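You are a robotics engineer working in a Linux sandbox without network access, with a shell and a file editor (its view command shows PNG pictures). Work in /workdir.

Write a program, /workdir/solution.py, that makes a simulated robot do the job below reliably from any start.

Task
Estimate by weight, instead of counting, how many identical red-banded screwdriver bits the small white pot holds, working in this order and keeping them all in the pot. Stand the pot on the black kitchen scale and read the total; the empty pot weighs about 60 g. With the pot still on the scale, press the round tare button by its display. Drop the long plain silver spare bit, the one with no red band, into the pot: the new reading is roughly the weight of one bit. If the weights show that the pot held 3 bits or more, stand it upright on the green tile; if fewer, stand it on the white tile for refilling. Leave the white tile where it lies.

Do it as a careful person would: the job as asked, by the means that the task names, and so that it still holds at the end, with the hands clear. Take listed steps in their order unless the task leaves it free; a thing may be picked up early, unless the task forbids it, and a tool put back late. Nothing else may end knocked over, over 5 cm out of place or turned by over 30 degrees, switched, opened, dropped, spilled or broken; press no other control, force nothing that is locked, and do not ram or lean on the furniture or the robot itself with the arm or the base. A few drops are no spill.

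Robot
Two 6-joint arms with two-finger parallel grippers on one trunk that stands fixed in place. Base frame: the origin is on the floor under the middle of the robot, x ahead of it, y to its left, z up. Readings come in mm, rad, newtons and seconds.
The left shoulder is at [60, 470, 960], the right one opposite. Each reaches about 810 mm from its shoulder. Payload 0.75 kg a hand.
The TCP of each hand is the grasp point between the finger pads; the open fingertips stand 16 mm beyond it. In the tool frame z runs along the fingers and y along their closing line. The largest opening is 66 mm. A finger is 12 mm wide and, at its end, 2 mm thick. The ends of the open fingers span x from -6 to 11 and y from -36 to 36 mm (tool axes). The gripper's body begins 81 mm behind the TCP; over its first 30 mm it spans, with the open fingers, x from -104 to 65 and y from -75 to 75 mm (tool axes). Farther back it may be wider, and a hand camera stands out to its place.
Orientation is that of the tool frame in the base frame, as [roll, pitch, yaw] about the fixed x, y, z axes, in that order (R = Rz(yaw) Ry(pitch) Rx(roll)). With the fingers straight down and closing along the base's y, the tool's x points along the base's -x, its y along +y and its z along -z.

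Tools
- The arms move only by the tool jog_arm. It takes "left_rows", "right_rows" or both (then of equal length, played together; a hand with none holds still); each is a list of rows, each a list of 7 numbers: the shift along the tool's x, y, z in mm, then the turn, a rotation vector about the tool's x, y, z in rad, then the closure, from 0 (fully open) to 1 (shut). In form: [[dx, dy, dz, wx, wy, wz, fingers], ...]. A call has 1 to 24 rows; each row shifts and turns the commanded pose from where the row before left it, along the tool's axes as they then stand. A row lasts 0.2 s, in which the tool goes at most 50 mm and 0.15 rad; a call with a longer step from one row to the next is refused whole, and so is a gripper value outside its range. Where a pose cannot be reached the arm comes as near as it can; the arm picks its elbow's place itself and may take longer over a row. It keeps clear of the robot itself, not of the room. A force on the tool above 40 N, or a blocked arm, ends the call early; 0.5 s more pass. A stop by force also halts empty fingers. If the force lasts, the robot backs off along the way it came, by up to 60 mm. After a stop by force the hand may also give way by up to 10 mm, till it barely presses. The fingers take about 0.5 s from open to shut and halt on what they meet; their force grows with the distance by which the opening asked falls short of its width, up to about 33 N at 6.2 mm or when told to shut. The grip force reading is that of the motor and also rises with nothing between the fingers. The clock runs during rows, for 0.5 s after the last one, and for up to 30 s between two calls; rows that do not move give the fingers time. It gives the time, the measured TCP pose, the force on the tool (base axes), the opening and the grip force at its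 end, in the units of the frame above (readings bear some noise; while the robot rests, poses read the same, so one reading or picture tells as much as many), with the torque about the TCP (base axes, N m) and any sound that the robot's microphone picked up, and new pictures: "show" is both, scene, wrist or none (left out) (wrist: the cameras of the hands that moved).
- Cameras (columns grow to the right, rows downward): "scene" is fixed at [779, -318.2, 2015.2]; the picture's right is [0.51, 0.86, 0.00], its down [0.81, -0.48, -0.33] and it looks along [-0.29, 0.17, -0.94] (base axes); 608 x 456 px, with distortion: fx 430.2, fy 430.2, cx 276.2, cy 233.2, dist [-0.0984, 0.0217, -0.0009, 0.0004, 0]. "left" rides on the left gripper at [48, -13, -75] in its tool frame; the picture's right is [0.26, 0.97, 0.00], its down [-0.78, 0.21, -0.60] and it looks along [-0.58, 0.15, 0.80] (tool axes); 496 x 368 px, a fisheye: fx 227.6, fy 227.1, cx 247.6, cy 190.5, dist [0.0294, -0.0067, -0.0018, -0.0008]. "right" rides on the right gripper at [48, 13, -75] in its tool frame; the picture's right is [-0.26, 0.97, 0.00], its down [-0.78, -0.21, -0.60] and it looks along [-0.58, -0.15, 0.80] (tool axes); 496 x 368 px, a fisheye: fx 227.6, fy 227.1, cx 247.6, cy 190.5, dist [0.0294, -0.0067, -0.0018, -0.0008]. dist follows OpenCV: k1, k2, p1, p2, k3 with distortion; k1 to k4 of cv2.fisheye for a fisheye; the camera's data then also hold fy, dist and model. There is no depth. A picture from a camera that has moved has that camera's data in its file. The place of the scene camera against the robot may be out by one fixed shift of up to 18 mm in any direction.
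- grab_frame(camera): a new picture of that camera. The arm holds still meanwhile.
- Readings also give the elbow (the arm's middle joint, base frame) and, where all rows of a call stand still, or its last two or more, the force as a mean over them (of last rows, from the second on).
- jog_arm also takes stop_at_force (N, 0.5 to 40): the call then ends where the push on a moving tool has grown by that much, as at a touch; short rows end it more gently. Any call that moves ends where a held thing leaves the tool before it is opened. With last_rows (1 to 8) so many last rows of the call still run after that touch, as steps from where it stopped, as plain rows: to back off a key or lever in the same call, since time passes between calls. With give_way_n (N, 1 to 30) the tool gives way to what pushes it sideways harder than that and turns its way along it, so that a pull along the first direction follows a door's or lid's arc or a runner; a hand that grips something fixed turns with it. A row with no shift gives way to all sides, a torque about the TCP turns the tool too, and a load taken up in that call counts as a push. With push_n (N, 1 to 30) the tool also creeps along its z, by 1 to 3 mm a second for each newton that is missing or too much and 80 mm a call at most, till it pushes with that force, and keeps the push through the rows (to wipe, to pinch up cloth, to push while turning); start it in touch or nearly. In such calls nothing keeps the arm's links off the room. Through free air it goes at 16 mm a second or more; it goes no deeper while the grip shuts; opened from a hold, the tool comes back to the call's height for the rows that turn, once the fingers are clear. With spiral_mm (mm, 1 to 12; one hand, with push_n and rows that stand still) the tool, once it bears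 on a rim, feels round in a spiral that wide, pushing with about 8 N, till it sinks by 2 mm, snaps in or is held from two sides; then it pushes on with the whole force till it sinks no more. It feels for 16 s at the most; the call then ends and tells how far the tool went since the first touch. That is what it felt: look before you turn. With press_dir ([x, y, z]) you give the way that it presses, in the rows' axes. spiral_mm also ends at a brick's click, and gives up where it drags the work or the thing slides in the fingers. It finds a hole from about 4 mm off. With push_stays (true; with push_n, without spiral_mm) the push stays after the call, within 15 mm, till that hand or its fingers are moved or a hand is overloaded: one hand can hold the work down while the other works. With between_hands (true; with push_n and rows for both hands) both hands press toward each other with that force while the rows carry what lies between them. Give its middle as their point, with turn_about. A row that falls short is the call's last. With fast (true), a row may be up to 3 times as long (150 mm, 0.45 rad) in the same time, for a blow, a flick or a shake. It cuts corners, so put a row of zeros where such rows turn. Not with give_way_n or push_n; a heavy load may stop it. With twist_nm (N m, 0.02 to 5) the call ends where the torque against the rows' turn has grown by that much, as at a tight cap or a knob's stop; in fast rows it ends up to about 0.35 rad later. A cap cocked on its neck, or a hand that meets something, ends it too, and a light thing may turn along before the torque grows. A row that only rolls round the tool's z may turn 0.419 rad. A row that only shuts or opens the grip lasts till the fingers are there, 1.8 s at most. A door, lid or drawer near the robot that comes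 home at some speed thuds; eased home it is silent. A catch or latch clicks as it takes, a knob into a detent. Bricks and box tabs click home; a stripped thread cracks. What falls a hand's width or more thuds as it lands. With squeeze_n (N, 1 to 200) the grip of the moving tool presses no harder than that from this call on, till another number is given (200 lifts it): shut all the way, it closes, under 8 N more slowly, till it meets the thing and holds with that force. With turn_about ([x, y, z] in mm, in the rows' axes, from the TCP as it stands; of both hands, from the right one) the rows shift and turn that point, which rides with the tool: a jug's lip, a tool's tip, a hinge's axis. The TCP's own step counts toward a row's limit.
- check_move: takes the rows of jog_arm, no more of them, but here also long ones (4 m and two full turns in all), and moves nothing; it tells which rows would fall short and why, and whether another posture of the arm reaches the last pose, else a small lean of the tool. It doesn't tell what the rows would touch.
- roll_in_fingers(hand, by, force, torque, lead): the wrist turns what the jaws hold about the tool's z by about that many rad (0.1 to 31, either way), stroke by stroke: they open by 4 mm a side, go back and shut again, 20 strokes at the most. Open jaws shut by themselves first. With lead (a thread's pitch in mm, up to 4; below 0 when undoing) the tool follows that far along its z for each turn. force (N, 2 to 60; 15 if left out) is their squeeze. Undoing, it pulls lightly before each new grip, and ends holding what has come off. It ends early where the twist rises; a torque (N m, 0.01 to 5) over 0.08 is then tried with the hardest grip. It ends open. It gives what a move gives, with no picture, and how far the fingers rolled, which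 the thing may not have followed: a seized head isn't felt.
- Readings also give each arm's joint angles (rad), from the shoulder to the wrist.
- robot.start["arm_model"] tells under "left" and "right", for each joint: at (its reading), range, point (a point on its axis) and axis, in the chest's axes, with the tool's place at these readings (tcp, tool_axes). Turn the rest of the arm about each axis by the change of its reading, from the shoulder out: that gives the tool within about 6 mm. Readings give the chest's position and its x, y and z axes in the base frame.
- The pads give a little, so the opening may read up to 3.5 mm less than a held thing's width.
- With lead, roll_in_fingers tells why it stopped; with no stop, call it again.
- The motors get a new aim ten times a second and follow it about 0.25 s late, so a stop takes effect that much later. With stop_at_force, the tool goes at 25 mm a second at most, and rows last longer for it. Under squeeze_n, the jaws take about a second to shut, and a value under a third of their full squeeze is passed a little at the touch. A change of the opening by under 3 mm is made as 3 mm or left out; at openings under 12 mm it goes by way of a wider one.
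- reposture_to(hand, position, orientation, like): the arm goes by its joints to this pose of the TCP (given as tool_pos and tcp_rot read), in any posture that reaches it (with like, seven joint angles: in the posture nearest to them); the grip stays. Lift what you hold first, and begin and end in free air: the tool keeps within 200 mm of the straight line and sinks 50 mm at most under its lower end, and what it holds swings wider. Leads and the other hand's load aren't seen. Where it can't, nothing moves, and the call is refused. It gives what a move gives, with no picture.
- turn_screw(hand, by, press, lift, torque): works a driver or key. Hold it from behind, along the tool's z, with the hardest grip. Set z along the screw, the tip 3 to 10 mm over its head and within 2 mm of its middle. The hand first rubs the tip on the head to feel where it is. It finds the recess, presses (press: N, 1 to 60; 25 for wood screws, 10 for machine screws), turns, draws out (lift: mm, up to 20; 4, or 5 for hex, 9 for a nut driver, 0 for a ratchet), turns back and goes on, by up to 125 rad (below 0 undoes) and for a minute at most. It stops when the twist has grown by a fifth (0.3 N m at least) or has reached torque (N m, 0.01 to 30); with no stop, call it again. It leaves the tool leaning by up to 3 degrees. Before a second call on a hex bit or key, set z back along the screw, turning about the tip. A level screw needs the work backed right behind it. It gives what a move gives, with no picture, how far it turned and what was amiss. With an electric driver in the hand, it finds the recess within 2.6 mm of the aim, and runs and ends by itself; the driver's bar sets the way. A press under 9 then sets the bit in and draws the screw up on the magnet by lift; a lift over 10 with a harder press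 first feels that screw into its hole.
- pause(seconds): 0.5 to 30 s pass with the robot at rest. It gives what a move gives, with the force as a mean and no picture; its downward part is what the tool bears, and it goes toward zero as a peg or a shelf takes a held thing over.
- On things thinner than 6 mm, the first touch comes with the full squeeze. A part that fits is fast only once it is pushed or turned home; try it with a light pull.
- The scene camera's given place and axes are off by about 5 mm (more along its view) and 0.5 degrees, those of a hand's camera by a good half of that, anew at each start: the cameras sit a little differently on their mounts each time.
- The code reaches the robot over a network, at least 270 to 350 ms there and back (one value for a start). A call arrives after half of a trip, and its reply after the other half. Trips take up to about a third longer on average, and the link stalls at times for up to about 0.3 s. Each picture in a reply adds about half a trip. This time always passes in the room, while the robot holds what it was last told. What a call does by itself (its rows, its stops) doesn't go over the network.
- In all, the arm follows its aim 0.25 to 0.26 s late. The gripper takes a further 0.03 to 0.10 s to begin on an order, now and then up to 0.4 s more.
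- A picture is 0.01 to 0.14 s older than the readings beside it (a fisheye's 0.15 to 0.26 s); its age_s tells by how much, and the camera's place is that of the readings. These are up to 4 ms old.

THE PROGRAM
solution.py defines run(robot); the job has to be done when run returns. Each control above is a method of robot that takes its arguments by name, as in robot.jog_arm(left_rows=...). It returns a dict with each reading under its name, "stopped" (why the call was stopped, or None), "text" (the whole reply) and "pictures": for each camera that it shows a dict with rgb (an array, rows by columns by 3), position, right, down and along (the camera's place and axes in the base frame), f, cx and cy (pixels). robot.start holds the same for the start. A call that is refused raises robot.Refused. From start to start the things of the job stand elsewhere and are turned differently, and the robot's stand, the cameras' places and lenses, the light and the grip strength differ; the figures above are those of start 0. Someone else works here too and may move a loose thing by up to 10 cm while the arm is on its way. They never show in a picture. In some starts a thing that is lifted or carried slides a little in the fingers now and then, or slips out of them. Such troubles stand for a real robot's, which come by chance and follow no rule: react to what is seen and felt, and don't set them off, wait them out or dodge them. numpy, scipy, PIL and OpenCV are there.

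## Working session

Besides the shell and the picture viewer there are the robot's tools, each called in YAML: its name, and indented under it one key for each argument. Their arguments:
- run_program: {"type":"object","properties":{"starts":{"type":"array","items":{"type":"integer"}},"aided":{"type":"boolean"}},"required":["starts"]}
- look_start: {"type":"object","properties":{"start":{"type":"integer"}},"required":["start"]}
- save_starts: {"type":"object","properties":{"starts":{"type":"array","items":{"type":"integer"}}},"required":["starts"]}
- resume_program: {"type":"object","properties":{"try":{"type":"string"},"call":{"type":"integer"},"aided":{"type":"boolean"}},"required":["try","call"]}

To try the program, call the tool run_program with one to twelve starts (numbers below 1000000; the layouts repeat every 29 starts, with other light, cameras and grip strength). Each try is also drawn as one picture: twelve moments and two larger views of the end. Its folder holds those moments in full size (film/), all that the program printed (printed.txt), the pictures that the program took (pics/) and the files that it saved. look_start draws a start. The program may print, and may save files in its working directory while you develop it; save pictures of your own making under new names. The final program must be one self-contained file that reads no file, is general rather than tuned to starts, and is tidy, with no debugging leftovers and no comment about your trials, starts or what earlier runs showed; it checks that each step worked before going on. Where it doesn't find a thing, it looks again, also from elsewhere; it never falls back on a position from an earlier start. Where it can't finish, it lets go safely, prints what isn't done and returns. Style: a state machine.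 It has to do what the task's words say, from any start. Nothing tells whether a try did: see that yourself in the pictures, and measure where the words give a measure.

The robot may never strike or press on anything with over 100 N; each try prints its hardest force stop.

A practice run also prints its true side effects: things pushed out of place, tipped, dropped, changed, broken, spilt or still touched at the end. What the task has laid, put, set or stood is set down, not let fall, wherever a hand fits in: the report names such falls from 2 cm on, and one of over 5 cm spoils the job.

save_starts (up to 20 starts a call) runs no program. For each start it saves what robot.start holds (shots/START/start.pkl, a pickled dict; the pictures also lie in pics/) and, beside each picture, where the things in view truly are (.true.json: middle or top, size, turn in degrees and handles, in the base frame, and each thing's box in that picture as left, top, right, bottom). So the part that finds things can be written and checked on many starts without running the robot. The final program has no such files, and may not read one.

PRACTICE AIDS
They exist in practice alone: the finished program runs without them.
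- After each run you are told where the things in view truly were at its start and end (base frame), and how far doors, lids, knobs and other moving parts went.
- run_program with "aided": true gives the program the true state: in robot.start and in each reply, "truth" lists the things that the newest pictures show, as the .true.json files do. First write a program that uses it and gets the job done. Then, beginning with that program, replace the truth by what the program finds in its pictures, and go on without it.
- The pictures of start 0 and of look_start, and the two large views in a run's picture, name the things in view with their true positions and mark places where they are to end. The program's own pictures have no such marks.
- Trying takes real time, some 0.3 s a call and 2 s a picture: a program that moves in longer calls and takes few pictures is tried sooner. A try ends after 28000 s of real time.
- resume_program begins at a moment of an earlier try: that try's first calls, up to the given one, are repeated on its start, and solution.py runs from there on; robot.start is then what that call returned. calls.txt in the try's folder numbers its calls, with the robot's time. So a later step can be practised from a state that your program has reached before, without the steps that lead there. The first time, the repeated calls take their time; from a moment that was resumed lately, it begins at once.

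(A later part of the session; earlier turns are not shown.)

```bash
cd /workdir && sed -n 880,1260p solution.py
```

```text
        view.carry(self.read, Pose(np.zeros(3), np.eye(3)))
        points, tangents = finger_outline(self.width)
        gains, shift = np.tile([0.0, -2.0, 0.0], (len(points), 1)), np.zeros(3)
        for reach in (14.0, 10.0, 6.0, 4.0, 3.0):
            pixels, normals = view.normals(points + shift, tangents)
            offsets, strength, seen = view.edges(pixels, normals, gains, reach)
            targets, weights = pixels + offsets[:, None] * normals, ramp(strength, 0.2, 0.6) * seen
            result = least_squares(
                lambda move: np.r_[weights * ((view.project(points + move) - targets) * normals).sum(1), 0.15 * move],
                shift, loss="soft_l1", f_scale=0.5)
            shift = result.x
        support = np.mean(weights * (np.abs(result.fun[:-3]) < 0.8))
        if support > self.mount_support:
            self.mount_error, self.mount_support = shift, support

    def look(self):
        picture = self.robot.grab_frame(camera=self.name)["pictures"][self.name]
        if self.width > 60 and self.mount_support < 0.9:
            self.fit_camera_mount(picture)
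        view, pose = View(picture), self.pose
        view.carry(self.read, Pose(pose.to_base(-self.mount_error), pose.axes))
        view.pivot = pose.place
        for solid in FINGER_SOLIDS:
            for side in (1, -1):
                view.hide(pose.to_base(finger_points(solid, self.width, side)))
        return view

    def learn_orientation(self, camera_turn):
        """Put a turn of the camera from its read pose down to the three joints of the wrist."""
        wrist_axes = self.forward(self.joints)[1][3:]
        self.misread[3:] += np.linalg.solve(wrist_axes @ wrist_axes.T + 0.005 * np.eye(3), wrist_axes @ camera_turn)
        self.pose = Pose(self.read.place, self.read.axes @ self.true_axes(self.joints))
        self.calibrated = True


# ---------------------------------------------------------------------------------------------
# Choosing poses and routes

def effort(arm, pose):
    """How hard a pose is: far tilted fingers and a straight elbow both count against it."""
    slack = arm.slack(pose)
    return (pose.slant / (10 * DEG)) ** 2 + (max(48 - slack, 0) / 9) ** 2 if slack > 5 else np.inf


def cheapest(options, purpose):
    """The choice of least cost among (cost, choice) pairs."""
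    cost, choice = min(options, key=lambda option: option[0], default=(np.inf, None))
    if cost == np.inf:
        raise Setback(f"there is no way to {purpose}")
    return choice


def pointing(axes, point, in_hand=FINGERTIP):
    """The pose with these axes that brings a point of the hand to a point of the room."""
    return Pose(point - axes @ in_hand, axes)


@lru_cache(maxsize=None)
def hand_points(opening):
    """Points on the parts of the hand that are the first to meet anything."""
    share = np.linspace(0, 1, 24)[:, None, None]
    edges = (FINGER_SOLIDS[0][[0, 0, 1, 1]] * (1 - share) + FINGER_SOLIDS[0][2:] * share).reshape(-1, 3)
    finger = np.vstack([edges, FINGER_SOLIDS[1]])
    body = [[x, y, -81] for x in np.linspace(-104, 65, 12) for y in np.linspace(-75, 75, 11)]
    return np.vstack([finger_points(finger, opening, 1), finger_points(finger, opening, -1), body])


def wall_gap(pot, points):
    """The least distance of these points from the pot's wall."""
    x, y, z = pot.to_own(points).T
    wall = POT_FOOT + POT_SLOPE * np.minimum(z, POT_HEIGHT) - POT_WALL / 2
    return np.hypot(np.hypot(x, y) - wall, np.maximum(z - POT_HEIGHT, 0)).min() - POT_WALL / 2


def clears(pot, pose, opening, margin=14.0):
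    """Whether the hand keeps off the pot as it comes in along its fingers to this pose."""
    points = hand_points(opening)
    return pot is None or all(wall_gap(pot, pose.back(back).to_base(points)) > margin for back in range(0, 61, 15))


def pot_solid(pot):
    ring = np.array([heading(angle) for angle in np.linspace(0, 2 * np.pi, 12, endpoint=False)])
    return pot.to_base(np.vstack([ring * POT_FOOT, ring * POT_RIM + UP * POT_HEIGHT]))


def looking_poses(arm, point, distance, swing, pot):
    """Poses from which the hand's camera sees the point clear of the fingers, with their cost."""
    for tilt, farther in product(TILTS, (0.0, 20.0, 40.0)):
        pose = pointing(tool_axes(arm.bearing(point) + swing, tilt), point, np.array([12.0, 0.0, distance + farther]))
        cost = effort(arm, pose) + farther / 4
        if cost < np.inf and clears(pot, pose, FULL_OPENING):
            yield cost, pose


def wall_grip(arm, place, tilt, axis=UP):
    """The pose that pinches the side wall of a pot that stands at this place with this axis."""
    azimuth = arm.bearing(place) + arm.side * 15 * DEG
    along_wall = POT_GRIP_DEPTH * np.tan(tilt) / 2
    radius = POT_RIM - POT_SLOPE * POT_GRIP_DEPTH - POT_WALL / 2 - along_wall ** 2 / (2 * POT_RIM)
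    tip = (along_wall * heading(azimuth) + arm.side * radius * heading(azimuth + np.pi / 2)
           + (POT_HEIGHT - POT_GRIP_DEPTH) * UP)
    lean = turn(np.cross(UP, axis))
    return pointing(lean @ tool_axes(azimuth, tilt, -arm.side * POT_SLOPE), place + lean @ tip)


def carrying_tilt(arm, pot, goal):
    """The tilt of the one grip that best takes the pot, lifts it and holds it over the goal."""
    def hardness(tilt):
        lifted = [wall_grip(arm, np.r_[place[:2], CARRY_HEIGHT], tilt) for place in (pot.place, goal)]
        return max(effort(arm, pose) for pose in [wall_grip(arm, pot.place, tilt, pot.axes[:, 2]), *lifted])

    return cheapest(((hardness(tilt), tilt) for tilt in TILTS), "carry the pot")


def least_gap(things, points, level):
    """The least distance of these points from the things that rise above this level."""
    gaps = [wall_gap(things["pot"], points)]
    for kind in TOPS.keys() & things.keys():
        if BENCH_Z + TOPS[kind] > level + 5:
            above = points[:, 2] - things[kind].place[2] - TOPS[kind]
            gaps.append(np.hypot(np.maximum(things[kind].distance(points), 0), np.maximum(above, 0)).min())
    return min(gaps)


@dataclass
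class BitGrip:
    axes: np.ndarray
    shift: np.ndarray               # of the fingertips from the bit's middle
    opening: float
    lies: np.ndarray                # the bit's direction once the fingers have closed on it

    def pose(self, bit):
        return pointing(self.axes, bit.place + self.shift)

    @property
    def ends(self):
        """Where the held bit's ends are in the tool frame."""
        along = np.array([-0.5, 0.5]) * BIT_SIZE[0] - self.shift @ self.lies
        return FINGERTIP + (np.outer(along, self.lies) + BIT_HEIGHT / 2 * UP) @ self.axes

    @property
    def release(self):
        """The opening at which the fingers just clear the bit."""
        return 13.0 if self.opening < BIT_SIZE[0] else BIT_SIZE[0] + 7.0


def bit_grips(arm, bit):
    """Ways to take the lying bit, with their cost: across it, at best in the middle, or by its ends."""
    bearing, lengthwise, tilts = arm.bearing(bit.place), heading(bit.yaw), np.arange(-10, 56, 5) * DEG

    def outward(angle):
        return bearing + (angle - bearing + np.pi / 2) % np.pi - np.pi / 2

    def hardness(axes):
        pose = pointing(axes, bit.place)
        return max(effort(arm, pose.back(distance)) for distance in (-8, 25))

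    for tilt, skew, lean in product(tilts, np.arange(-30, 31, 15) * DEG, np.arange(-14, 15, 7) * DEG):
        azimuth = outward(bit.yaw + skew)
        axes = tool_axes(azimuth, tilt, lean)
        cost = hardness(axes) + (skew / (8 * DEG)) ** 2 + (lean / (4 * DEG)) ** 2
        for along, opening in product((0.0, 9.0, -9.0, 17.0, -17.0), (BIT_OPENING, 16.0)):
            if skew == 0 or opening == BIT_OPENING:
                lies = heading(azimuth) * np.sign(heading(azimuth) @ lengthwise)
                yield cost + abs(along) / 2 + BIT_OPENING - opening, BitGrip(axes, along * lengthwise, opening, lies)
    for tilt, aside in product(np.arange(-30, 56, 5) * DEG, (0.0, 3.0, -3.0)):
        azimuth = outward(bit.yaw + np.pi / 2)
        grip = BitGrip(tool_axes(azimuth, tilt), aside * heading(azimuth), BIT_SIZE[0] + 13, lengthwise)
        yield hardness(grip.axes) + 25 + abs(aside), grip


def may_catch(grip, bit):
    """Whether a fingertip comes down by the bench's edge so low that it may catch behind it."""
    tips = grip.pose(bit).to_base(FINGERTIP + np.outer([-0.5, 0.5], [0, grip.opening, 0]))
    outer, inner = tips[np.argsort(tips[:, 0])]
    return outer[0] < BENCH_EDGE + 7 and outer[2] < inner[2] + 1.5


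def drop_poses(arm, pot, grip):
    """Poses that hold the bit low in the pot, with their cost."""
    ends = grip.ends
    points = np.vstack([hand_points(grip.release), ends])
    for tilt, height in product(TILTS, np.arange(24.0, 55.0, 3.0)):
        pose = pointing(tool_axes(arm.bearing(pot.place), tilt), pot.place, ends.mean(0))
        pose = pose.shifted(UP * (pot.place[2] + height - pose.to_base(ends)[:, 2].min()))
        gap = wall_gap(pot, pose.to_base(points))
        cost = effort(arm, pose.shifted(UP * (POT_HEIGHT + 10 - height))) + height - 2 * min(gap, 12)
        if gap > 5 and cost < np.inf:
            yield cost, pose


def reaches_into(arm, pot):
    return strain(arm, pot.place) < 3


def best_bit_grip(arms, things, missed):
    """The easiest arm and grip that keep the hand off the other things, at best of an arm that
    reaches into the pot, and unlike the grips that have missed."""
    bit, pot = things["bit"], things["pot"]

    def drawback(arm, grip):
        repeats = sum(np.linalg.norm(grip.axes - other.axes) < 0.25 for other in missed)
        return 50 * (not reaches_into(arm, pot)) + 20 * may_catch(grip, bit) + 5 * repeats

    options = sorted(((cost + drawback(arm, grip), arm, grip) for arm in arms for cost, grip in bit_grips(arm, bit)
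                      if cost < np.inf), key=lambda option: option[0])
    for margin in (4.0, 1.5):
        for _, arm, grip in options:
            pose = grip.pose(bit)
            ways = ((pose, grip.opening), (pose.shifted(10 * UP), grip.opening), (pose.back(35), FULL_OPENING))
            if (all(least_gap(things, at.to_base(hand_points(opening)), bit.place[2]) > margin for at, opening in ways)
                    and (not reaches_into(arm, pot) or any(drop_poses(arm, pot, grip)))):
                return arm, grip
    raise Setback("there is no way to take the bit")


def relay_poses(arm, other, grip, things):
    """Poses that lay the held bit on the bench in line with the other arm, each with the bit as
    it then lies, and their cost."""
    spots = free_spots(things)
    spots = spots[spots[:, 2] == BENCH_Z]
    for spot in spots[np.argsort(strain(other, spots) + 4 * strain(arm, spots))[:12]]:
        for half_turn, aside, roll in product((0, np.pi), np.array([-15, 0, 15]) * DEG, np.arange(-30, 31, 5) * DEG):
            yaw = other.bearing(spot) + half_turn + aside
            axes = turn(UP * (yaw - np.arctan2(*grip.lies[1::-1]))) @ turn(grip.lies * roll) @ grip.axes
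            pose = pointing(axes, spot + BIT_HEIGHT / 2 * UP, grip.ends.mean(0))
            twist = np.linalg.norm(turn_vector(tool_axes(arm.bearing(spot)).T @ axes))
            yield (effort(arm, pose.shifted(25 * UP)) + 10 * strain(other, spot) + 4 * twist ** 2 + 4 * abs(aside),
                   (pose, Thing.upright("bit", spot, yaw)))


def strain(arm, places):
    """How near the limit of its reach an arm is when it works on a pot at these places."""
    return np.exp((np.linalg.norm((places - arm.shoulder)[..., :2], axis=-1) - 732) / 14)


def route(arms, start, goal, spots):
    """The cost of bringing the pot to the goal, the arm that takes it first, and the spot where
    that arm leaves it for the other one (None if it goes all the way)."""
    def leg(arm, source, target):
        # The lifted pot sags in the fingers, which shortens the reach for setting it down.
        return 1 + np.maximum(strain(arm, source), 2.5 * strain(arm, target))

    options = [(leg(arm, start, goal), arm, None) for arm in arms]
    for first, second in (arms, arms[::-1]):
        costs = leg(first, start, spots) + leg(second, spots, goal)
        options.append((costs.min(), first, spots[costs.argmin()]))
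    return min(options, key=lambda option: option[0])


def pan_spots(scale):
    """Places where the pot stands well within the scale's pan."""
    steps = np.linspace(-1, 1, 7)
    return scale.to_base([PAN_MIDDLE + [30 * x, 27 * y, 0] for x, y in product(steps, steps) if x * x + y * y < 1.5])


def free_spots(things):
    """Places on the bench, or on the scale clear of its button, where the pot can wait for the other arm."""
    x, y = np.meshgrid(np.arange(BENCH_EDGE + POT_FOOT + 6, 680, 3), np.arange(-240, 240, 3))
    spots, scale = np.stack([x.ravel(), y.ravel(), np.full(x.size, BENCH_Z)], 1), things["scale"]
    on_bench = np.min([thing.distance(spots) for kind, thing in things.items() if kind != "pot"], 0) > POT_FOOT + 10
    from_button = np.linalg.norm((spots - scale.to_base(BUTTON_TOP))[:, :2], axis=1)
    on_scale = (scale.distance(spots) < -0.8 * POT_FOOT) & (from_button > POT_FOOT + 17)
    return np.vstack([spots[on_bench], spots[on_scale] + SCALE_HEIGHT * UP])


# ---------------------------------------------------------------------------------------------
# The job

class State(Enum):
    STAND_ON_SCALE = "stand the pot on the scale"
    READ_TOTAL = "read the total weight"
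    TARE = "tare the scale"
    ADD_SPARE_BIT = "drop the spare bit into the pot"
    READ_ONE_BIT = "read the weight of one bit"
    STAND_ON_TILE = "stand the pot on its tile"
    DONE = "done"


class Job:
    """Each state does one step, checks it and names the next state. After a setback the hands let
    go and draw back, what was lost is looked for anew, and the step is tried again."""

    ATTEMPTS = 7

    def __init__(self, robot):
        self.robot = robot
        self.arms = Arm(robot, "right"), Arm(robot, "left")
        self.things, self.last_seen = {}, {}
        self.finds, self.doubted = {}, []       # each thing as a search found it; finds that were denied
        self.scene_error = None         # how far the scene camera's places are off from the hands'
        self.total = self.one_bit = None
        self.bit_in_pot = self.bit_may_be_in_pot = False
        self.missed_grips = []
        self.state, self.setbacks = State.STAND_ON_SCALE, Counter()

    def run(self):
        steps = {State.STAND_ON_SCALE: self.stand_on_scale, State.READ_TOTAL: self.read_total,
                 State.TARE: self.tare, State.ADD_SPARE_BIT: self.add_spare_bit,
                 State.READ_ONE_BIT: self.read_one_bit, State.STAND_ON_TILE: self.stand_on_tile}
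        while self.state is not State.DONE and self.setbacks[self.state] < self.ATTEMPTS:
            try:
                if self.state is not State.STAND_ON_TILE and not self.pot_on_pan():
                    self.state = State.STAND_ON_SCALE
                self.state = steps[self.state]()
            except (Setback, self.robot.Refused) as trouble:
                print(f"Setback while trying to {self.state.value}: {trouble}.")
                self.setbacks[self.state] += 1
                self.draw_back()
        self.draw_back()
        if self.state is State.DONE:
            print("Done.")
        else:
            left = list(State)[list(State).index(self.state):-1]
            print(f"Not done: {'; '.join(state.value for state in left)}.")

    # The states

    def stand_on_scale(self):
        if not self.pot_on_pan():
            self.take_over(self.nearest_arm(self.find("pot").place))
            self.move_pot("scale", self.weighing_point())
            if not self.pot_on_pan():
                raise Setback("the pot is not on the pan")
        if self.total is None:
            return State.READ_TOTAL
        return State.READ_ONE_BIT if self.bit_in_pot else State.TARE

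    def read_total(self):
        grams = self.read_scale()
        if grams < 0.7 * EMPTY_POT_GRAMS:
            self.forget("pot")
            raise Setback(f"the scale shows only {grams} g")
        self.total = grams
        print(f"The pot with its bits weighs {grams} g.")
        return State.TARE

    def tare(self):
        self.press_button()
        grams = self.read_scale()
        if grams > 1:
            raise Setback(f"the scale still shows {grams} g")
        return State.ADD_SPARE_BIT

    def add_spare_bit(self):
        if not (self.bit_may_be_in_pot and self.bit_fell_into_pot()):
            self.bit_may_be_in_pot = False
            arm, grip = self.grip_bit(self.arms)
            if not reaches_into(arm, self.things["pot"]):
                self.pass_bit(arm, grip)
                arm, grip = self.grip_bit([self.other(arm)])
            self.drop_bit(arm, grip)
        self.bit_in_pot = True
        return State.READ_ONE_BIT

    def read_one_bit(self):
        grams = self.read_scale()
        if grams < 2:
            self.bit_in_pot, self.state = False, State.ADD_SPARE_BIT
            raise Setback("the scale shows no bit in the pot")
        if grams > 0.7 * EMPTY_POT_GRAMS:
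            self.forget("pot")
            raise Setback(f"{grams} g cannot be the weight of one bit")
        self.one_bit = grams
        print(f"One bit weighs {grams} g, so the pot held about {self.bits_held()} bits.")
        return State.STAND_ON_TILE

    def stand_on_tile(self):
        tile = "green tile" if self.bits_held() >= ENOUGH_BITS else "white tile"
        self.move_pot(tile, TILE_HEIGHT * UP)
        along, across, _ = np.abs(self.things[tile].to_own(self.things["pot"].place))
        if along > 25 or across > 9:
            raise Setback(f"the pot is not in the middle of the {tile}")
        print(f"The pot stands on the {tile}.")
        return State.DONE

    def bits_held(self):
        return round((self.total - EMPTY_POT_GRAMS) / self.one_bit)

    def pot_on_pan(self):
        offset = self.find("scale").to_own(self.find("pot").place) - PAN_MIDDLE
```

```bash
cd /workdir && sed -n 1261,1660p solution.py
```

```text
        return (np.abs(offset[:2]) < np.array(PAN_SIZE) / 2 - POT_FOOT + 4).all()

    # The arms

    def nearest_arm(self, place, arms=None):
        return min(arms or self.arms, key=lambda arm: level_distance(arm.shoulder, place))

    def other(self, arm):
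        return self.arms[arm is self.arms[0]]

    def take_over(self, arm):
        """Give the bench to one arm. At its first turn it learns from the scale how its hand is misread."""
        self.other(arm).park()
        if not arm.calibrated:
            scale = self.find("scale")
            self.look_at(arm, scale.to_base([0.0, 10.0, SCALE_HEIGHT]), 150.0)
            fit = self.refit(arm, "scale", UNCALIBRATED)
            arm.learn_orientation(fit.camera_turn)
            if self.scene_error is None:
                self.scene_error = (scale.place - fit.thing.place) * [1, 1, 0]
                for thing in self.things.values():
                    thing.place = thing.place - self.scene_error * (thing.kind != "scale")

    def draw_back(self):
        for arm in self.arms:
            try:
                arm.park()
            except (Setback, self.robot.Refused) as trouble:
                print(f"Setback while drawing back: {trouble}.")

    # Finding things

    def forget(self, kind):
        if kind in self.things:
            self.last_seen[kind] = self.things.pop(kind).place[:2]

    def doubt(self, kind):
        """Forget a thing that a closer look denied; the two tiles may have been mixed up."""
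        self.doubted.append(self.finds[kind])
        for lost in TILES if kind in TILES else [kind]:
            self.forget(lost)

    def scene_view(self):
        for arm in self.arms:
            arm.park()
        view = View(self.robot.grab_frame(camera="scene")["pictures"]["scene"])
        if self.scene_error is not None:
            view.eye = view.pivot = view.eye - self.scene_error
        return view

    def survey(self):
        """Look with the scene camera for all things whose place is not known."""
        view = self.scene_view()
        for kind in LOOKS:
            if kind not in self.things and not (kind == "bit" and self.bit_in_pot):
                self.search_in(view, kind)

    def search_in(self, view, kind):
        if "pot" in self.things:
            view.hide(pot_solid(self.things["pot"]))
        thing = search(view, kind, self.things, self.doubted)
        if thing:
            self.things[kind] = self.finds[kind] = thing

    def find(self, kind):
        """Where a thing is. If the scene camera misses it, the hands' cameras sweep the bench."""
        if kind == "pot" and kind not in self.things and kind in self.last_seen:
            self.search_round(self.last_seen[kind], kind)       # glare on the pan can hide it from above
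        if kind not in self.things:
            self.survey()
        stations = [(560, -330), (580, -520), (640, -180), (580, 30), (600, 220), (600, 400), (700, -400)]
        if kind == "green tile":
            stations.reverse()
        for station in [self.last_seen[kind]] + stations if kind in self.last_seen else stations:
            if kind not in self.things:
                self.search_round(station, kind)
        if kind not in self.things:
            self.doubted.clear()
            raise Setback(f"the {kind} is nowhere to be seen")
        return self.things[kind]

    def search_round(self, place, kind):
        point = np.r_[place, BENCH_Z]
        arm = self.nearest_arm(point)
        if kind == "scale":
            self.draw_back()
        else:
            self.take_over(arm)
        self.look_at(arm, point, 190.0)
        self.search_in(arm.look(), kind)

    def look_at(self, arm, point, distance):
        """Point the hand's camera at a place, from another side after each setback."""
        swing = (0, 18, -18)[self.setbacks[self.state] % 3] * DEG
        arm.opening = FULL_OPENING
        arm.travel(cheapest(looking_poses(arm, point, distance, swing, self.things.get("pot")), "look there"))

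    def fit_near(self, view, kind, spread):
        if kind != "pot" and "pot" in self.things:
            view.hide(pot_solid(self.things["pot"]))
        return fit_thing(view, self.things[kind], spread)

    def refit(self, arm, kind, spread):
        """Find a thing's exact place in the hand's camera."""
        view = arm.look()
        fit = self.fit_near(view, kind, spread)
        if kind in ("pot", "scale") and fit.support < 0.8:      # the pot may lean, the scale face the other way
            other = (self.fit_near(view, kind, LEANING) if kind == "pot"
                     else fit_thing(view, Thing.upright(kind, fit.thing.place, fit.thing.yaw + np.pi), spread))
            fit = other if other.support > fit.support + 0.12 else fit
        if not believable(view, fit) or fit.in_sight < 0.2:
            self.doubt(kind)
            raise Setback(f"the {kind} is not where it was expected")
        self.things[kind] = fit.thing
        return fit

    def refresh(self, arm, kinds):
        """Bring the places of those of these things up to date that the hand's camera sees well."""
        for kind in kinds:
            fit = self.fit_near(arm.look(), kind, NEAR)
            if fit.in_sight > 0.2 and fit.support > 0.7:
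                self.things[kind] = fit.thing

    # The scale

    def weighing_point(self):
        """The point of the pan from which the arms best manage all that follows."""
        scale, pot, spots = self.things["scale"], self.things["pot"], free_spots(self.things)
        bit_arm = self.nearest_arm(self.things.get("bit", pot).place)
        tiles = [self.things[kind].place for kind in TILES if kind in self.things]

        def cost(spot):
            return (route(self.arms, pot.place, spot, spots)[0] + strain(bit_arm, spot)
                    + sum(route(self.arms, spot, tile, spots)[0] for tile in tiles)
                    + 0.3 * (level_distance(spot, scale.to_base(PAN_MIDDLE)) / 30) ** 2)

        return scale.to_own(min(pan_spots(scale), key=cost))

    def read_scale(self):
        """Read the display from one side after another till two readings agree."""
        readings = []
        display = self.find("scale").to_base(DISPLAY_MIDDLE)
        for arm in sorted(self.arms, key=lambda arm: level_distance(arm.shoulder, display)):
            for swing, distance in ((0, 70), (22, 80), (-22, 80), (0, 115), (35, 110), (-35, 110)):
                poses = list(looking_poses(arm, display, distance, swing * DEG, self.things.get("pot")))
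                if not poses:
                    continue
                self.take_over(arm)
                arm.opening = FULL_OPENING
                arm.travel(cheapest(poses, "see the display"))
                view = arm.look()
                fit = self.fit_near(view, "scale", ROUGH)
                if fit.support < 0.4:
                    self.forget("scale")
                    raise Setback("the scale is not where it was expected")
                grams = read_display(view, fit)
                if grams is not None:
                    if any(abs(grams - earlier) <= 1 for earlier in readings):
                        return grams
                    readings.append(grams)
        self.forget("pot")
        raise Setback("the display cannot be read")

    def press_button(self):
        button, pot, options = self.things["scale"].to_base(BUTTON_TOP), self.things["pot"], []
        for arm, tilt, swing in product(self.arms, TILTS, np.array([0, 15, -15]) * DEG):
            pose = pointing(tool_axes(arm.bearing(button) + swing, tilt), button)
            cost = effort(arm, pose.shifted(20 * UP)) + 4 * abs(swing) + 4 * arm.parked
            if cost < np.inf and clears(pot, pose, 0.0, 10.0) and clears(pot, pose.back(60), FULL_OPENING):
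                options.append((cost, (arm, pose)))
        arm, pose = cheapest(options, "press the tare button")
        self.take_over(arm)
        arm.opening = FULL_OPENING
        arm.travel(pose.back(60))
        pose = pointing(pose.axes, self.refit(arm, "scale", NEAR).thing.to_base(BUTTON_TOP))
        arm.set_opening(0.0)
        arm.move(pose.shifted(22 * UP))
        arm.reach(pose.shifted(9 * UP), (2.0, 2.0, 5.0))
        touched = arm.lower_to_touch(pose)
        arm.move(pose.shifted(20 * UP), pose.back(60))
        if not touched:
            raise Setback("the fingers did not meet the button")

    # The bit

    def grip_bit(self, arms):
        """Take the bit with one of these arms. Returns that arm and its grip."""
        arm = self.nearest_arm(self.find("bit").place, arms)
        self.take_over(arm)
        self.look_at(arm, self.things["bit"].place, 90.0)
        self.refit(arm, "bit", ROUGH)
        self.refresh(arm, [kind for kind, thing in self.things.items()
                           if kind != "bit" and thing.distance(self.things["bit"].place) < 60])
        arm, grip = best_bit_grip(arms, self.things, self.missed_grips)
        self.take_over(arm)
        arm.travel(grip.pose(self.things["bit"]).back(75))
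        self.refit(arm, "bit", ROUGH)
        arm.move(grip.pose(self.things["bit"]).back(35))
        pose = grip.pose(self.refit(arm, "bit", NEAR).thing)
        arm.set_opening(grip.opening)
        arm.reach(pose.shifted(10 * UP), (2.0, 2.0, 6.0))
        if not (arm.lower_to_touch(pose) and self.pinch_bit(arm, grip)):
            self.missed_grips.append(grip)
            self.doubt("bit")
            raise Setback("the fingers missed the bit")
        self.forget("bit")
        return arm, grip

    @staticmethod
    def pinch_bit(arm, grip):
        """Close the fingers that touch down round the bit, and tell if they hold it."""
        # A finger that bears on the bench drags the hand as it closes, so most of the way is unloaded.
        arm.opening = grip.release
        arm.press(0.0)
        arm.press(6.0)
        arm.set_opening(0.0, BIT_SQUEEZE)
        for give in np.arange(0.0, -13.0, -2.0):
            if arm.width > grip.release - 2.0:      # a finger has caught on something, so ease up
                arm.press(give)
        return max(grip.release - 12.0, 2.0) < arm.width < grip.release - 2.0

    @staticmethod
    def lay_bit(arm, grip, pose):
        arm.move(pose.shifted(28 * UP))
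        arm.reach(pose.shifted(10 * UP), (3.0, 3.0, 6.0))
        arm.lower_to_touch(pose)
        arm.press(-2.0)
        arm.set_opening(grip.release)
        arm.move(arm.pose.back(30))

    def pass_bit(self, arm, grip):
        """Lay the held bit down within the other arm's reach."""
        pose, bit = cheapest(relay_poses(arm, self.other(arm), grip, self.things), "pass the bit on")
        arm.move(arm.pose.shifted(28 * UP))
        self.lay_bit(arm, grip, pose)
        self.things["bit"] = bit

    def drop_bit(self, arm, grip):
        origin, pot = arm.pose, self.things["pot"]

        def over_pot():
            pose = cheapest(drop_poses(arm, self.things["pot"], grip), "reach into the pot")
            rise = self.things["pot"].place[2] + POT_HEIGHT + 10 - pose.to_base(grip.ends)[:, 2].min()
            return pose, pose.shifted(rise * UP)

        try:
            _, above = over_pot()
            start = origin.shifted(28 * UP)
            beside = min(arm.path(start, above, 10.0), key=lambda at: abs(level_distance(at.place, above.place) - 80))
            arm.move(start, beside.shifted(UP * (above.place - beside.place)[2]), above)
            self.refit(arm, "pot", ROUGH)
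            inside, above = over_pot()
            arm.reach(above, (3.0, 3.0, 6.0))
            arm.move(inside)
            if arm.width < 2.0:
                raise Setback("the bit slipped out of the fingers")
        except Setback:
            fingertips = arm.pose.to_base(FINGERTIP)
            self.bit_may_be_in_pot, self.last_seen["bit"] = pot.distance(fingertips) < 25, fingertips[:2]
            if arm.width >= 2.0:
                arm.travel(origin.shifted(60 * UP))
                self.lay_bit(arm, grip, origin)
            raise
        arm.set_opening(grip.release)
        arm.move(above)

    def bit_fell_into_pot(self):
        """A bit that was lost is in the pot if the scale bears it and it does not lie on the pan."""
        if self.read_scale() < 2:
            return False
        scale, pot = self.things["scale"], self.things["pot"]
        arm = self.nearest_arm(self.last_seen["bit"])
        for swing in (None, 25 * DEG, -25 * DEG):
            if swing is None:
                view = self.scene_view()
            else:
                self.take_over(arm)
                arm.travel(cheapest(looking_poses(arm, pot.place, 130.0, swing, pot), "see the pan"))
                view = arm.look()
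            self.search_in(view, "bit")
            if "bit" in self.things and scale.distance(self.things["bit"].place) < 0:
                return False
            self.things.pop("bit", None)
        return True

    # The pot

    def move_pot(self, kind, point):
        """Stand the pot on a point of the scale or of a tile. If no one arm reaches both places,
        the first leaves it on a free spot for the second."""
        self.find("scale")
        goal = self.find(kind).to_base(point)
        _, arm, spot = route(self.arms, self.find("pot").place, goal, free_spots(self.things))
        if spot is not None:
            self.carry_pot(arm, "scale", self.things["scale"].to_own(spot))
            arm = self.other(arm)
        self.carry_pot(arm, kind, point)

    def carry_pot(self, arm, kind, point):
        """Take the pot to a point given in the frame of the scale or of a tile."""
        self.take_over(arm)
        if kind in TILES:
            goal = self.things[kind].to_base(point)
            arm.opening = FULL_OPENING
            arm.travel(wall_grip(arm, goal, carrying_tilt(arm, self.things["pot"], goal)).back(100))
            self.refit(arm, kind, ROUGH)
        self.grip_pot(arm, self.things[kind].to_base(point))
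        origin, width = self.things["pot"].place, arm.width
        hold = Pose(arm.pose.to_own(origin), arm.pose.axes.T @ self.things["pot"].axes)
        # The arm may misread its height by a centimetre; the standing pot shows by how much.
        support = surface_behind(origin + 1000 * UP, np.r_[origin[:2], BENCH_Z], self.things)
        lifted = np.r_[origin[:2], CARRY_HEIGHT + np.clip(origin[2] - support[2], -5.0, 12.0)]
        try:
            hold = self.bring_pot(arm, hold, lifted)
            if hold.to_own(FINGERTIP)[2] > POT_HEIGHT - POT_GRIP_DEPTH / 2 or arm.width < 0.55 * width:
                raise Setback("the pot is sliding out of the fingers")
            hold = self.bring_pot(arm, hold, lifted, np.r_[self.things[kind].to_base(point)[:2], lifted[2]])
            fit = self.fit_near(arm.look(), kind, ROUGH if kind in TILES else NEAR)
            if fit.in_sight > 0.2 and fit.support < 0.4:
                self.forget(kind)
                raise Setback(f"the {kind} has been moved")
            if fit.in_sight > 0.2 and fit.support > 0.8:
                self.things[kind] = fit.thing
            self.set_pot_down(arm, hold, self.things[kind].to_base(point))
        except Setback:
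            if arm.opening == 0 and arm.width > 1.0:
                arm.move(self.holding_pose(arm, hold, lifted))
                self.set_pot_down(arm, hold, origin)
            self.forget("pot")
            raise
        arm.move(arm.pose.back(50))
        arm.opening = FULL_OPENING
        arm.move(arm.pose.back(45))
        if self.refit(arm, "pot", NEAR).thing.slant > 8 * DEG:
            raise Setback("the pot does not stand upright")
        self.refresh(arm, [kind])

    def grip_pot(self, arm, goal):
        def grip():
            pot = self.things["pot"]
            return wall_grip(arm, pot.place, carrying_tilt(arm, pot, goal), pot.axes[:, 2])

        arm.opening = FULL_OPENING
        arm.travel(grip().back(90))
        self.refit(arm, "pot", ROUGH)
        arm.opening = POT_OPENING
        arm.move(grip().back(48))
        self.refit(arm, "pot", NEAR)
        arm.reach(grip(), (3.0, 3.0, 3.0))
        fit = self.fit_near(arm.look(), "pot", NEAR)
        if fit.support < 0.35:
            self.forget("pot")
            raise Setback("the pot is not between the fingers")
        self.things["pot"] = fit.thing
        arm.set_opening(0.0)
        if not 1.0 < arm.width < 14.0:
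            raise Setback("the fingers missed the pot's wall")

    @staticmethod
    def holding_pose(arm, hold, place):
        """The hand's pose that has the held pot upright, or as nearly so as can be, at this place."""
        axes = turn(UP * (arm.bearing(place) - arm.bearing(arm.pose.to_base(hold.place)))) @ arm.pose.axes
        righting = np.cross(axes @ hold.axes[:, 2], UP)
        poses = ((share, pointing(turn(share * righting) @ axes, place, hold.place)) for share in np.linspace(0, 1, 6))
        return cheapest(((effort(arm, pose) + ((1 - share) * np.linalg.norm(righting) / (1.5 * DEG)) ** 2, pose)
                         for share, pose in poses), "bring the pot there")

    def bring_pot(self, arm, hold, *places):
        """Carry the held pot through these places. Returns its pose in the tool frame as it is then seen."""
        *way, goal = (self.holding_pose(arm, hold, place) for place in places)
        arm.reach(goal, (9.0, 9.0, 6.0), way)
        if arm.width < 1.0:
            raise Setback("the pot slipped out of the fingers")
        self.things["pot"] = Thing(arm.pose.to_base(hold.place), arm.pose.axes @ hold.axes, "pot")
        fit = self.fit_near(arm.look(), "pot", IN_HAND)
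        if fit.support < 0.45:
            return hold
        seen_from = Pose(arm.pose.place, turn(fit.camera_turn) @ arm.pose.axes)
        return Pose(seen_from.to_own(fit.thing.place), seen_from.axes.T @ fit.thing.axes)

    def set_pot_down(self, arm, hold, place):
        pose = self.holding_pose(arm, hold, place)
        arm.reach(pose.shifted(9 * UP), (3.0, 3.0, 6.0))
        if arm.width < 1.0:
            raise Setback("the pot slipped out of the fingers")
        if not arm.lower_to_touch(pose):
            raise Setback("the pot did not meet its support")
        arm.press(0.0)
        self.things["pot"] = Thing.upright("pot", arm.pose.to_base(hold.place))
        arm.set_opening(POT_OPENING)


def run(robot):
    Job(robot).run()
```

```bash
cd /workdir && awk 'length>120{print FILENAME": "FNR": "length}' solution.py; python -m pyflakes solution.py 2>&1 | head; python - <<'E'
import ast,re
src=open('solution.py').read()
t=ast.parse(src)
names=set()
for n in ast.walk(t):
    if isinstance(n,(ast.FunctionDef,ast.ClassDef)): names.add(n.name)
    if isinstance(n,ast.Name) and isinstance(n.ctx,ast.Store): names.add(n.id)
    if isinstance(n,ast.alias): names.add(n.asname or n.name)
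    if isinstance(n,ast.Attribute) and isinstance(n.ctx,ast.Store): names.add(n.attr)
for n in sorted(names):
    if len(re.findall(r'\b'+n+r'\b',src))<2: print('once:',n)
E
grep -n "open(\|truth\|pickle\|import sys\|debug" solution.py; head -30 fuzz.py; cp solution.py /tmp/v2.py
```

```text
python3.13: No module named pyflakes
from mock import *
import traceback,lib
def faults(w,p):
    rng=np.random.default_rng(int(w.rng.integers(1e9))); G=vars(lib); w.faults=[]
    def hit(name,q):
        if rng.random()<p*q: w.faults.append(name); return True
    fn,si,rd,pl,ltt=Job.fit_near,Job.search_in,G['read_display'],Arm.play,Arm.lower_to_touch
    def fit(s,v,k,sp):
        f=fn(s,v,k,sp)
        if hit('fit '+k,1) or level_distance(f.thing.place,s.things[k].place)>35: f=Fit(s.things[k],f.camera_turn,.05,1.)
        return f
    def search(s,v,k):
        if k=='bit' and w.inpot: return
        if not hit('search '+k,4): si(s,v,k)
    def play(s,cs,**k):
        if hit('stop',.3):
            pl(s,cs[:len(cs)//2]); return 'stopped by force'
        if w.held and w.held[0] is s and len(cs)>1 and hit('slip '+w.held[1],6):
            n=int(rng.integers(1,len(cs))); pl(s,cs[:n]); o=s.opening; s.opening=1; pl(s,[cs[n-1]]); s.opening=o; s.width=0; cs=cs[n:]
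        if not w.held and hit('shove',.15):
            k=rng.choice(['bit','pot','green tile'])
            if w.th[k].place[2]==860 and not(k=='bit' and w.inpot) and w.th[k].distance(w.th['pot'].place)>0 or k=='pot' and w.th[k].place[2]==860: w.shove(k)
        return pl(s,cs)
    Job.fit_near,Job.search_in,Arm.play=fit,search,play
    G['read_display']=lambda v,f:None if hit('ocr',6) else abs(w.grams()+11*(not w.inpot and not w.held and w.th['scale'].distance(w.th['bit'].place)<0)-w.tare)
if __name__=='__main__':
    a,b,p=int(sys.argv[1]),int(sys.argv[2]),float(sys.argv[3]); st=Counter()
    for seed in range(a,b):
        w=World(seed,shuffle=.2); install(w); faults(w,p); j=Job(w); j.scene_error=np.zeros(3)
        try: j.run()
```

```bash
cd /workdir && sed -n 30,60p fuzz.py; timeout 500 python fuzz.py 0 12 0.03 2>&1 | grep -v "^Setback\|^The pot\|^One bit" | tail -40
```

```text
        try: j.run()
        except Exception as e:
            st['crash']+=1; builtins.print(seed,'CRASH',repr(e),[(f.name,f.line) for f in traceback.extract_tb(e.__traceback__)[-3:]],w.faults[-3:]); continue
        good=w.inpot and w.th['green tile'].distance(w.th['pot'].place)<-25
        st[w.log[-1][:8],bool(good)]+=1
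        if not(good and w.log[-1]=='Done.'): builtins.print(seed,w.log[-1][:40],good,dict(Counter(l.split(': ',1)[-1][:60] for l in w.log if 'Setback' in l)),[f for f in w.faults if f[:4] in('slip','shov')])
    builtins.print(st)
0 CRASH AttributeError("'V' object has no attribute 'eye'") [('fit_thing', ''), ('fit_outline', ''), ('traced', '')] ['search white tile', 'stop', 'fit scale']
2 CRASH AttributeError("'V' object has no attribute 'eye'") [('fit_thing', ''), ('fit_outline', ''), ('traced', '')] ['ocr', 'fit pot', 'fit scale']
6 CRASH AttributeError("'V' object has no attribute 'eye'") [('fit_thing', ''), ('fit_outline', ''), ('traced', '')] ['stop', 'stop', 'fit scale']
7 Not done: drop the spare bit into the po False {'the bit is not where it was expected.': 1, 'the bit slipped out of the fingers.': 1, 'the left arm was stopped by force.': 1, 'there is no way to take the bit.': 4} ['slip bit', 'slip bit']
8 CRASH AttributeError("'V' object has no attribute 'eye'") [('fit_thing', ''), ('fit_outline', ''), ('traced', '')] ['fit scale']
Counter({('Done.', True): 7, 'crash': 4, ('Not done', False): 1})
```

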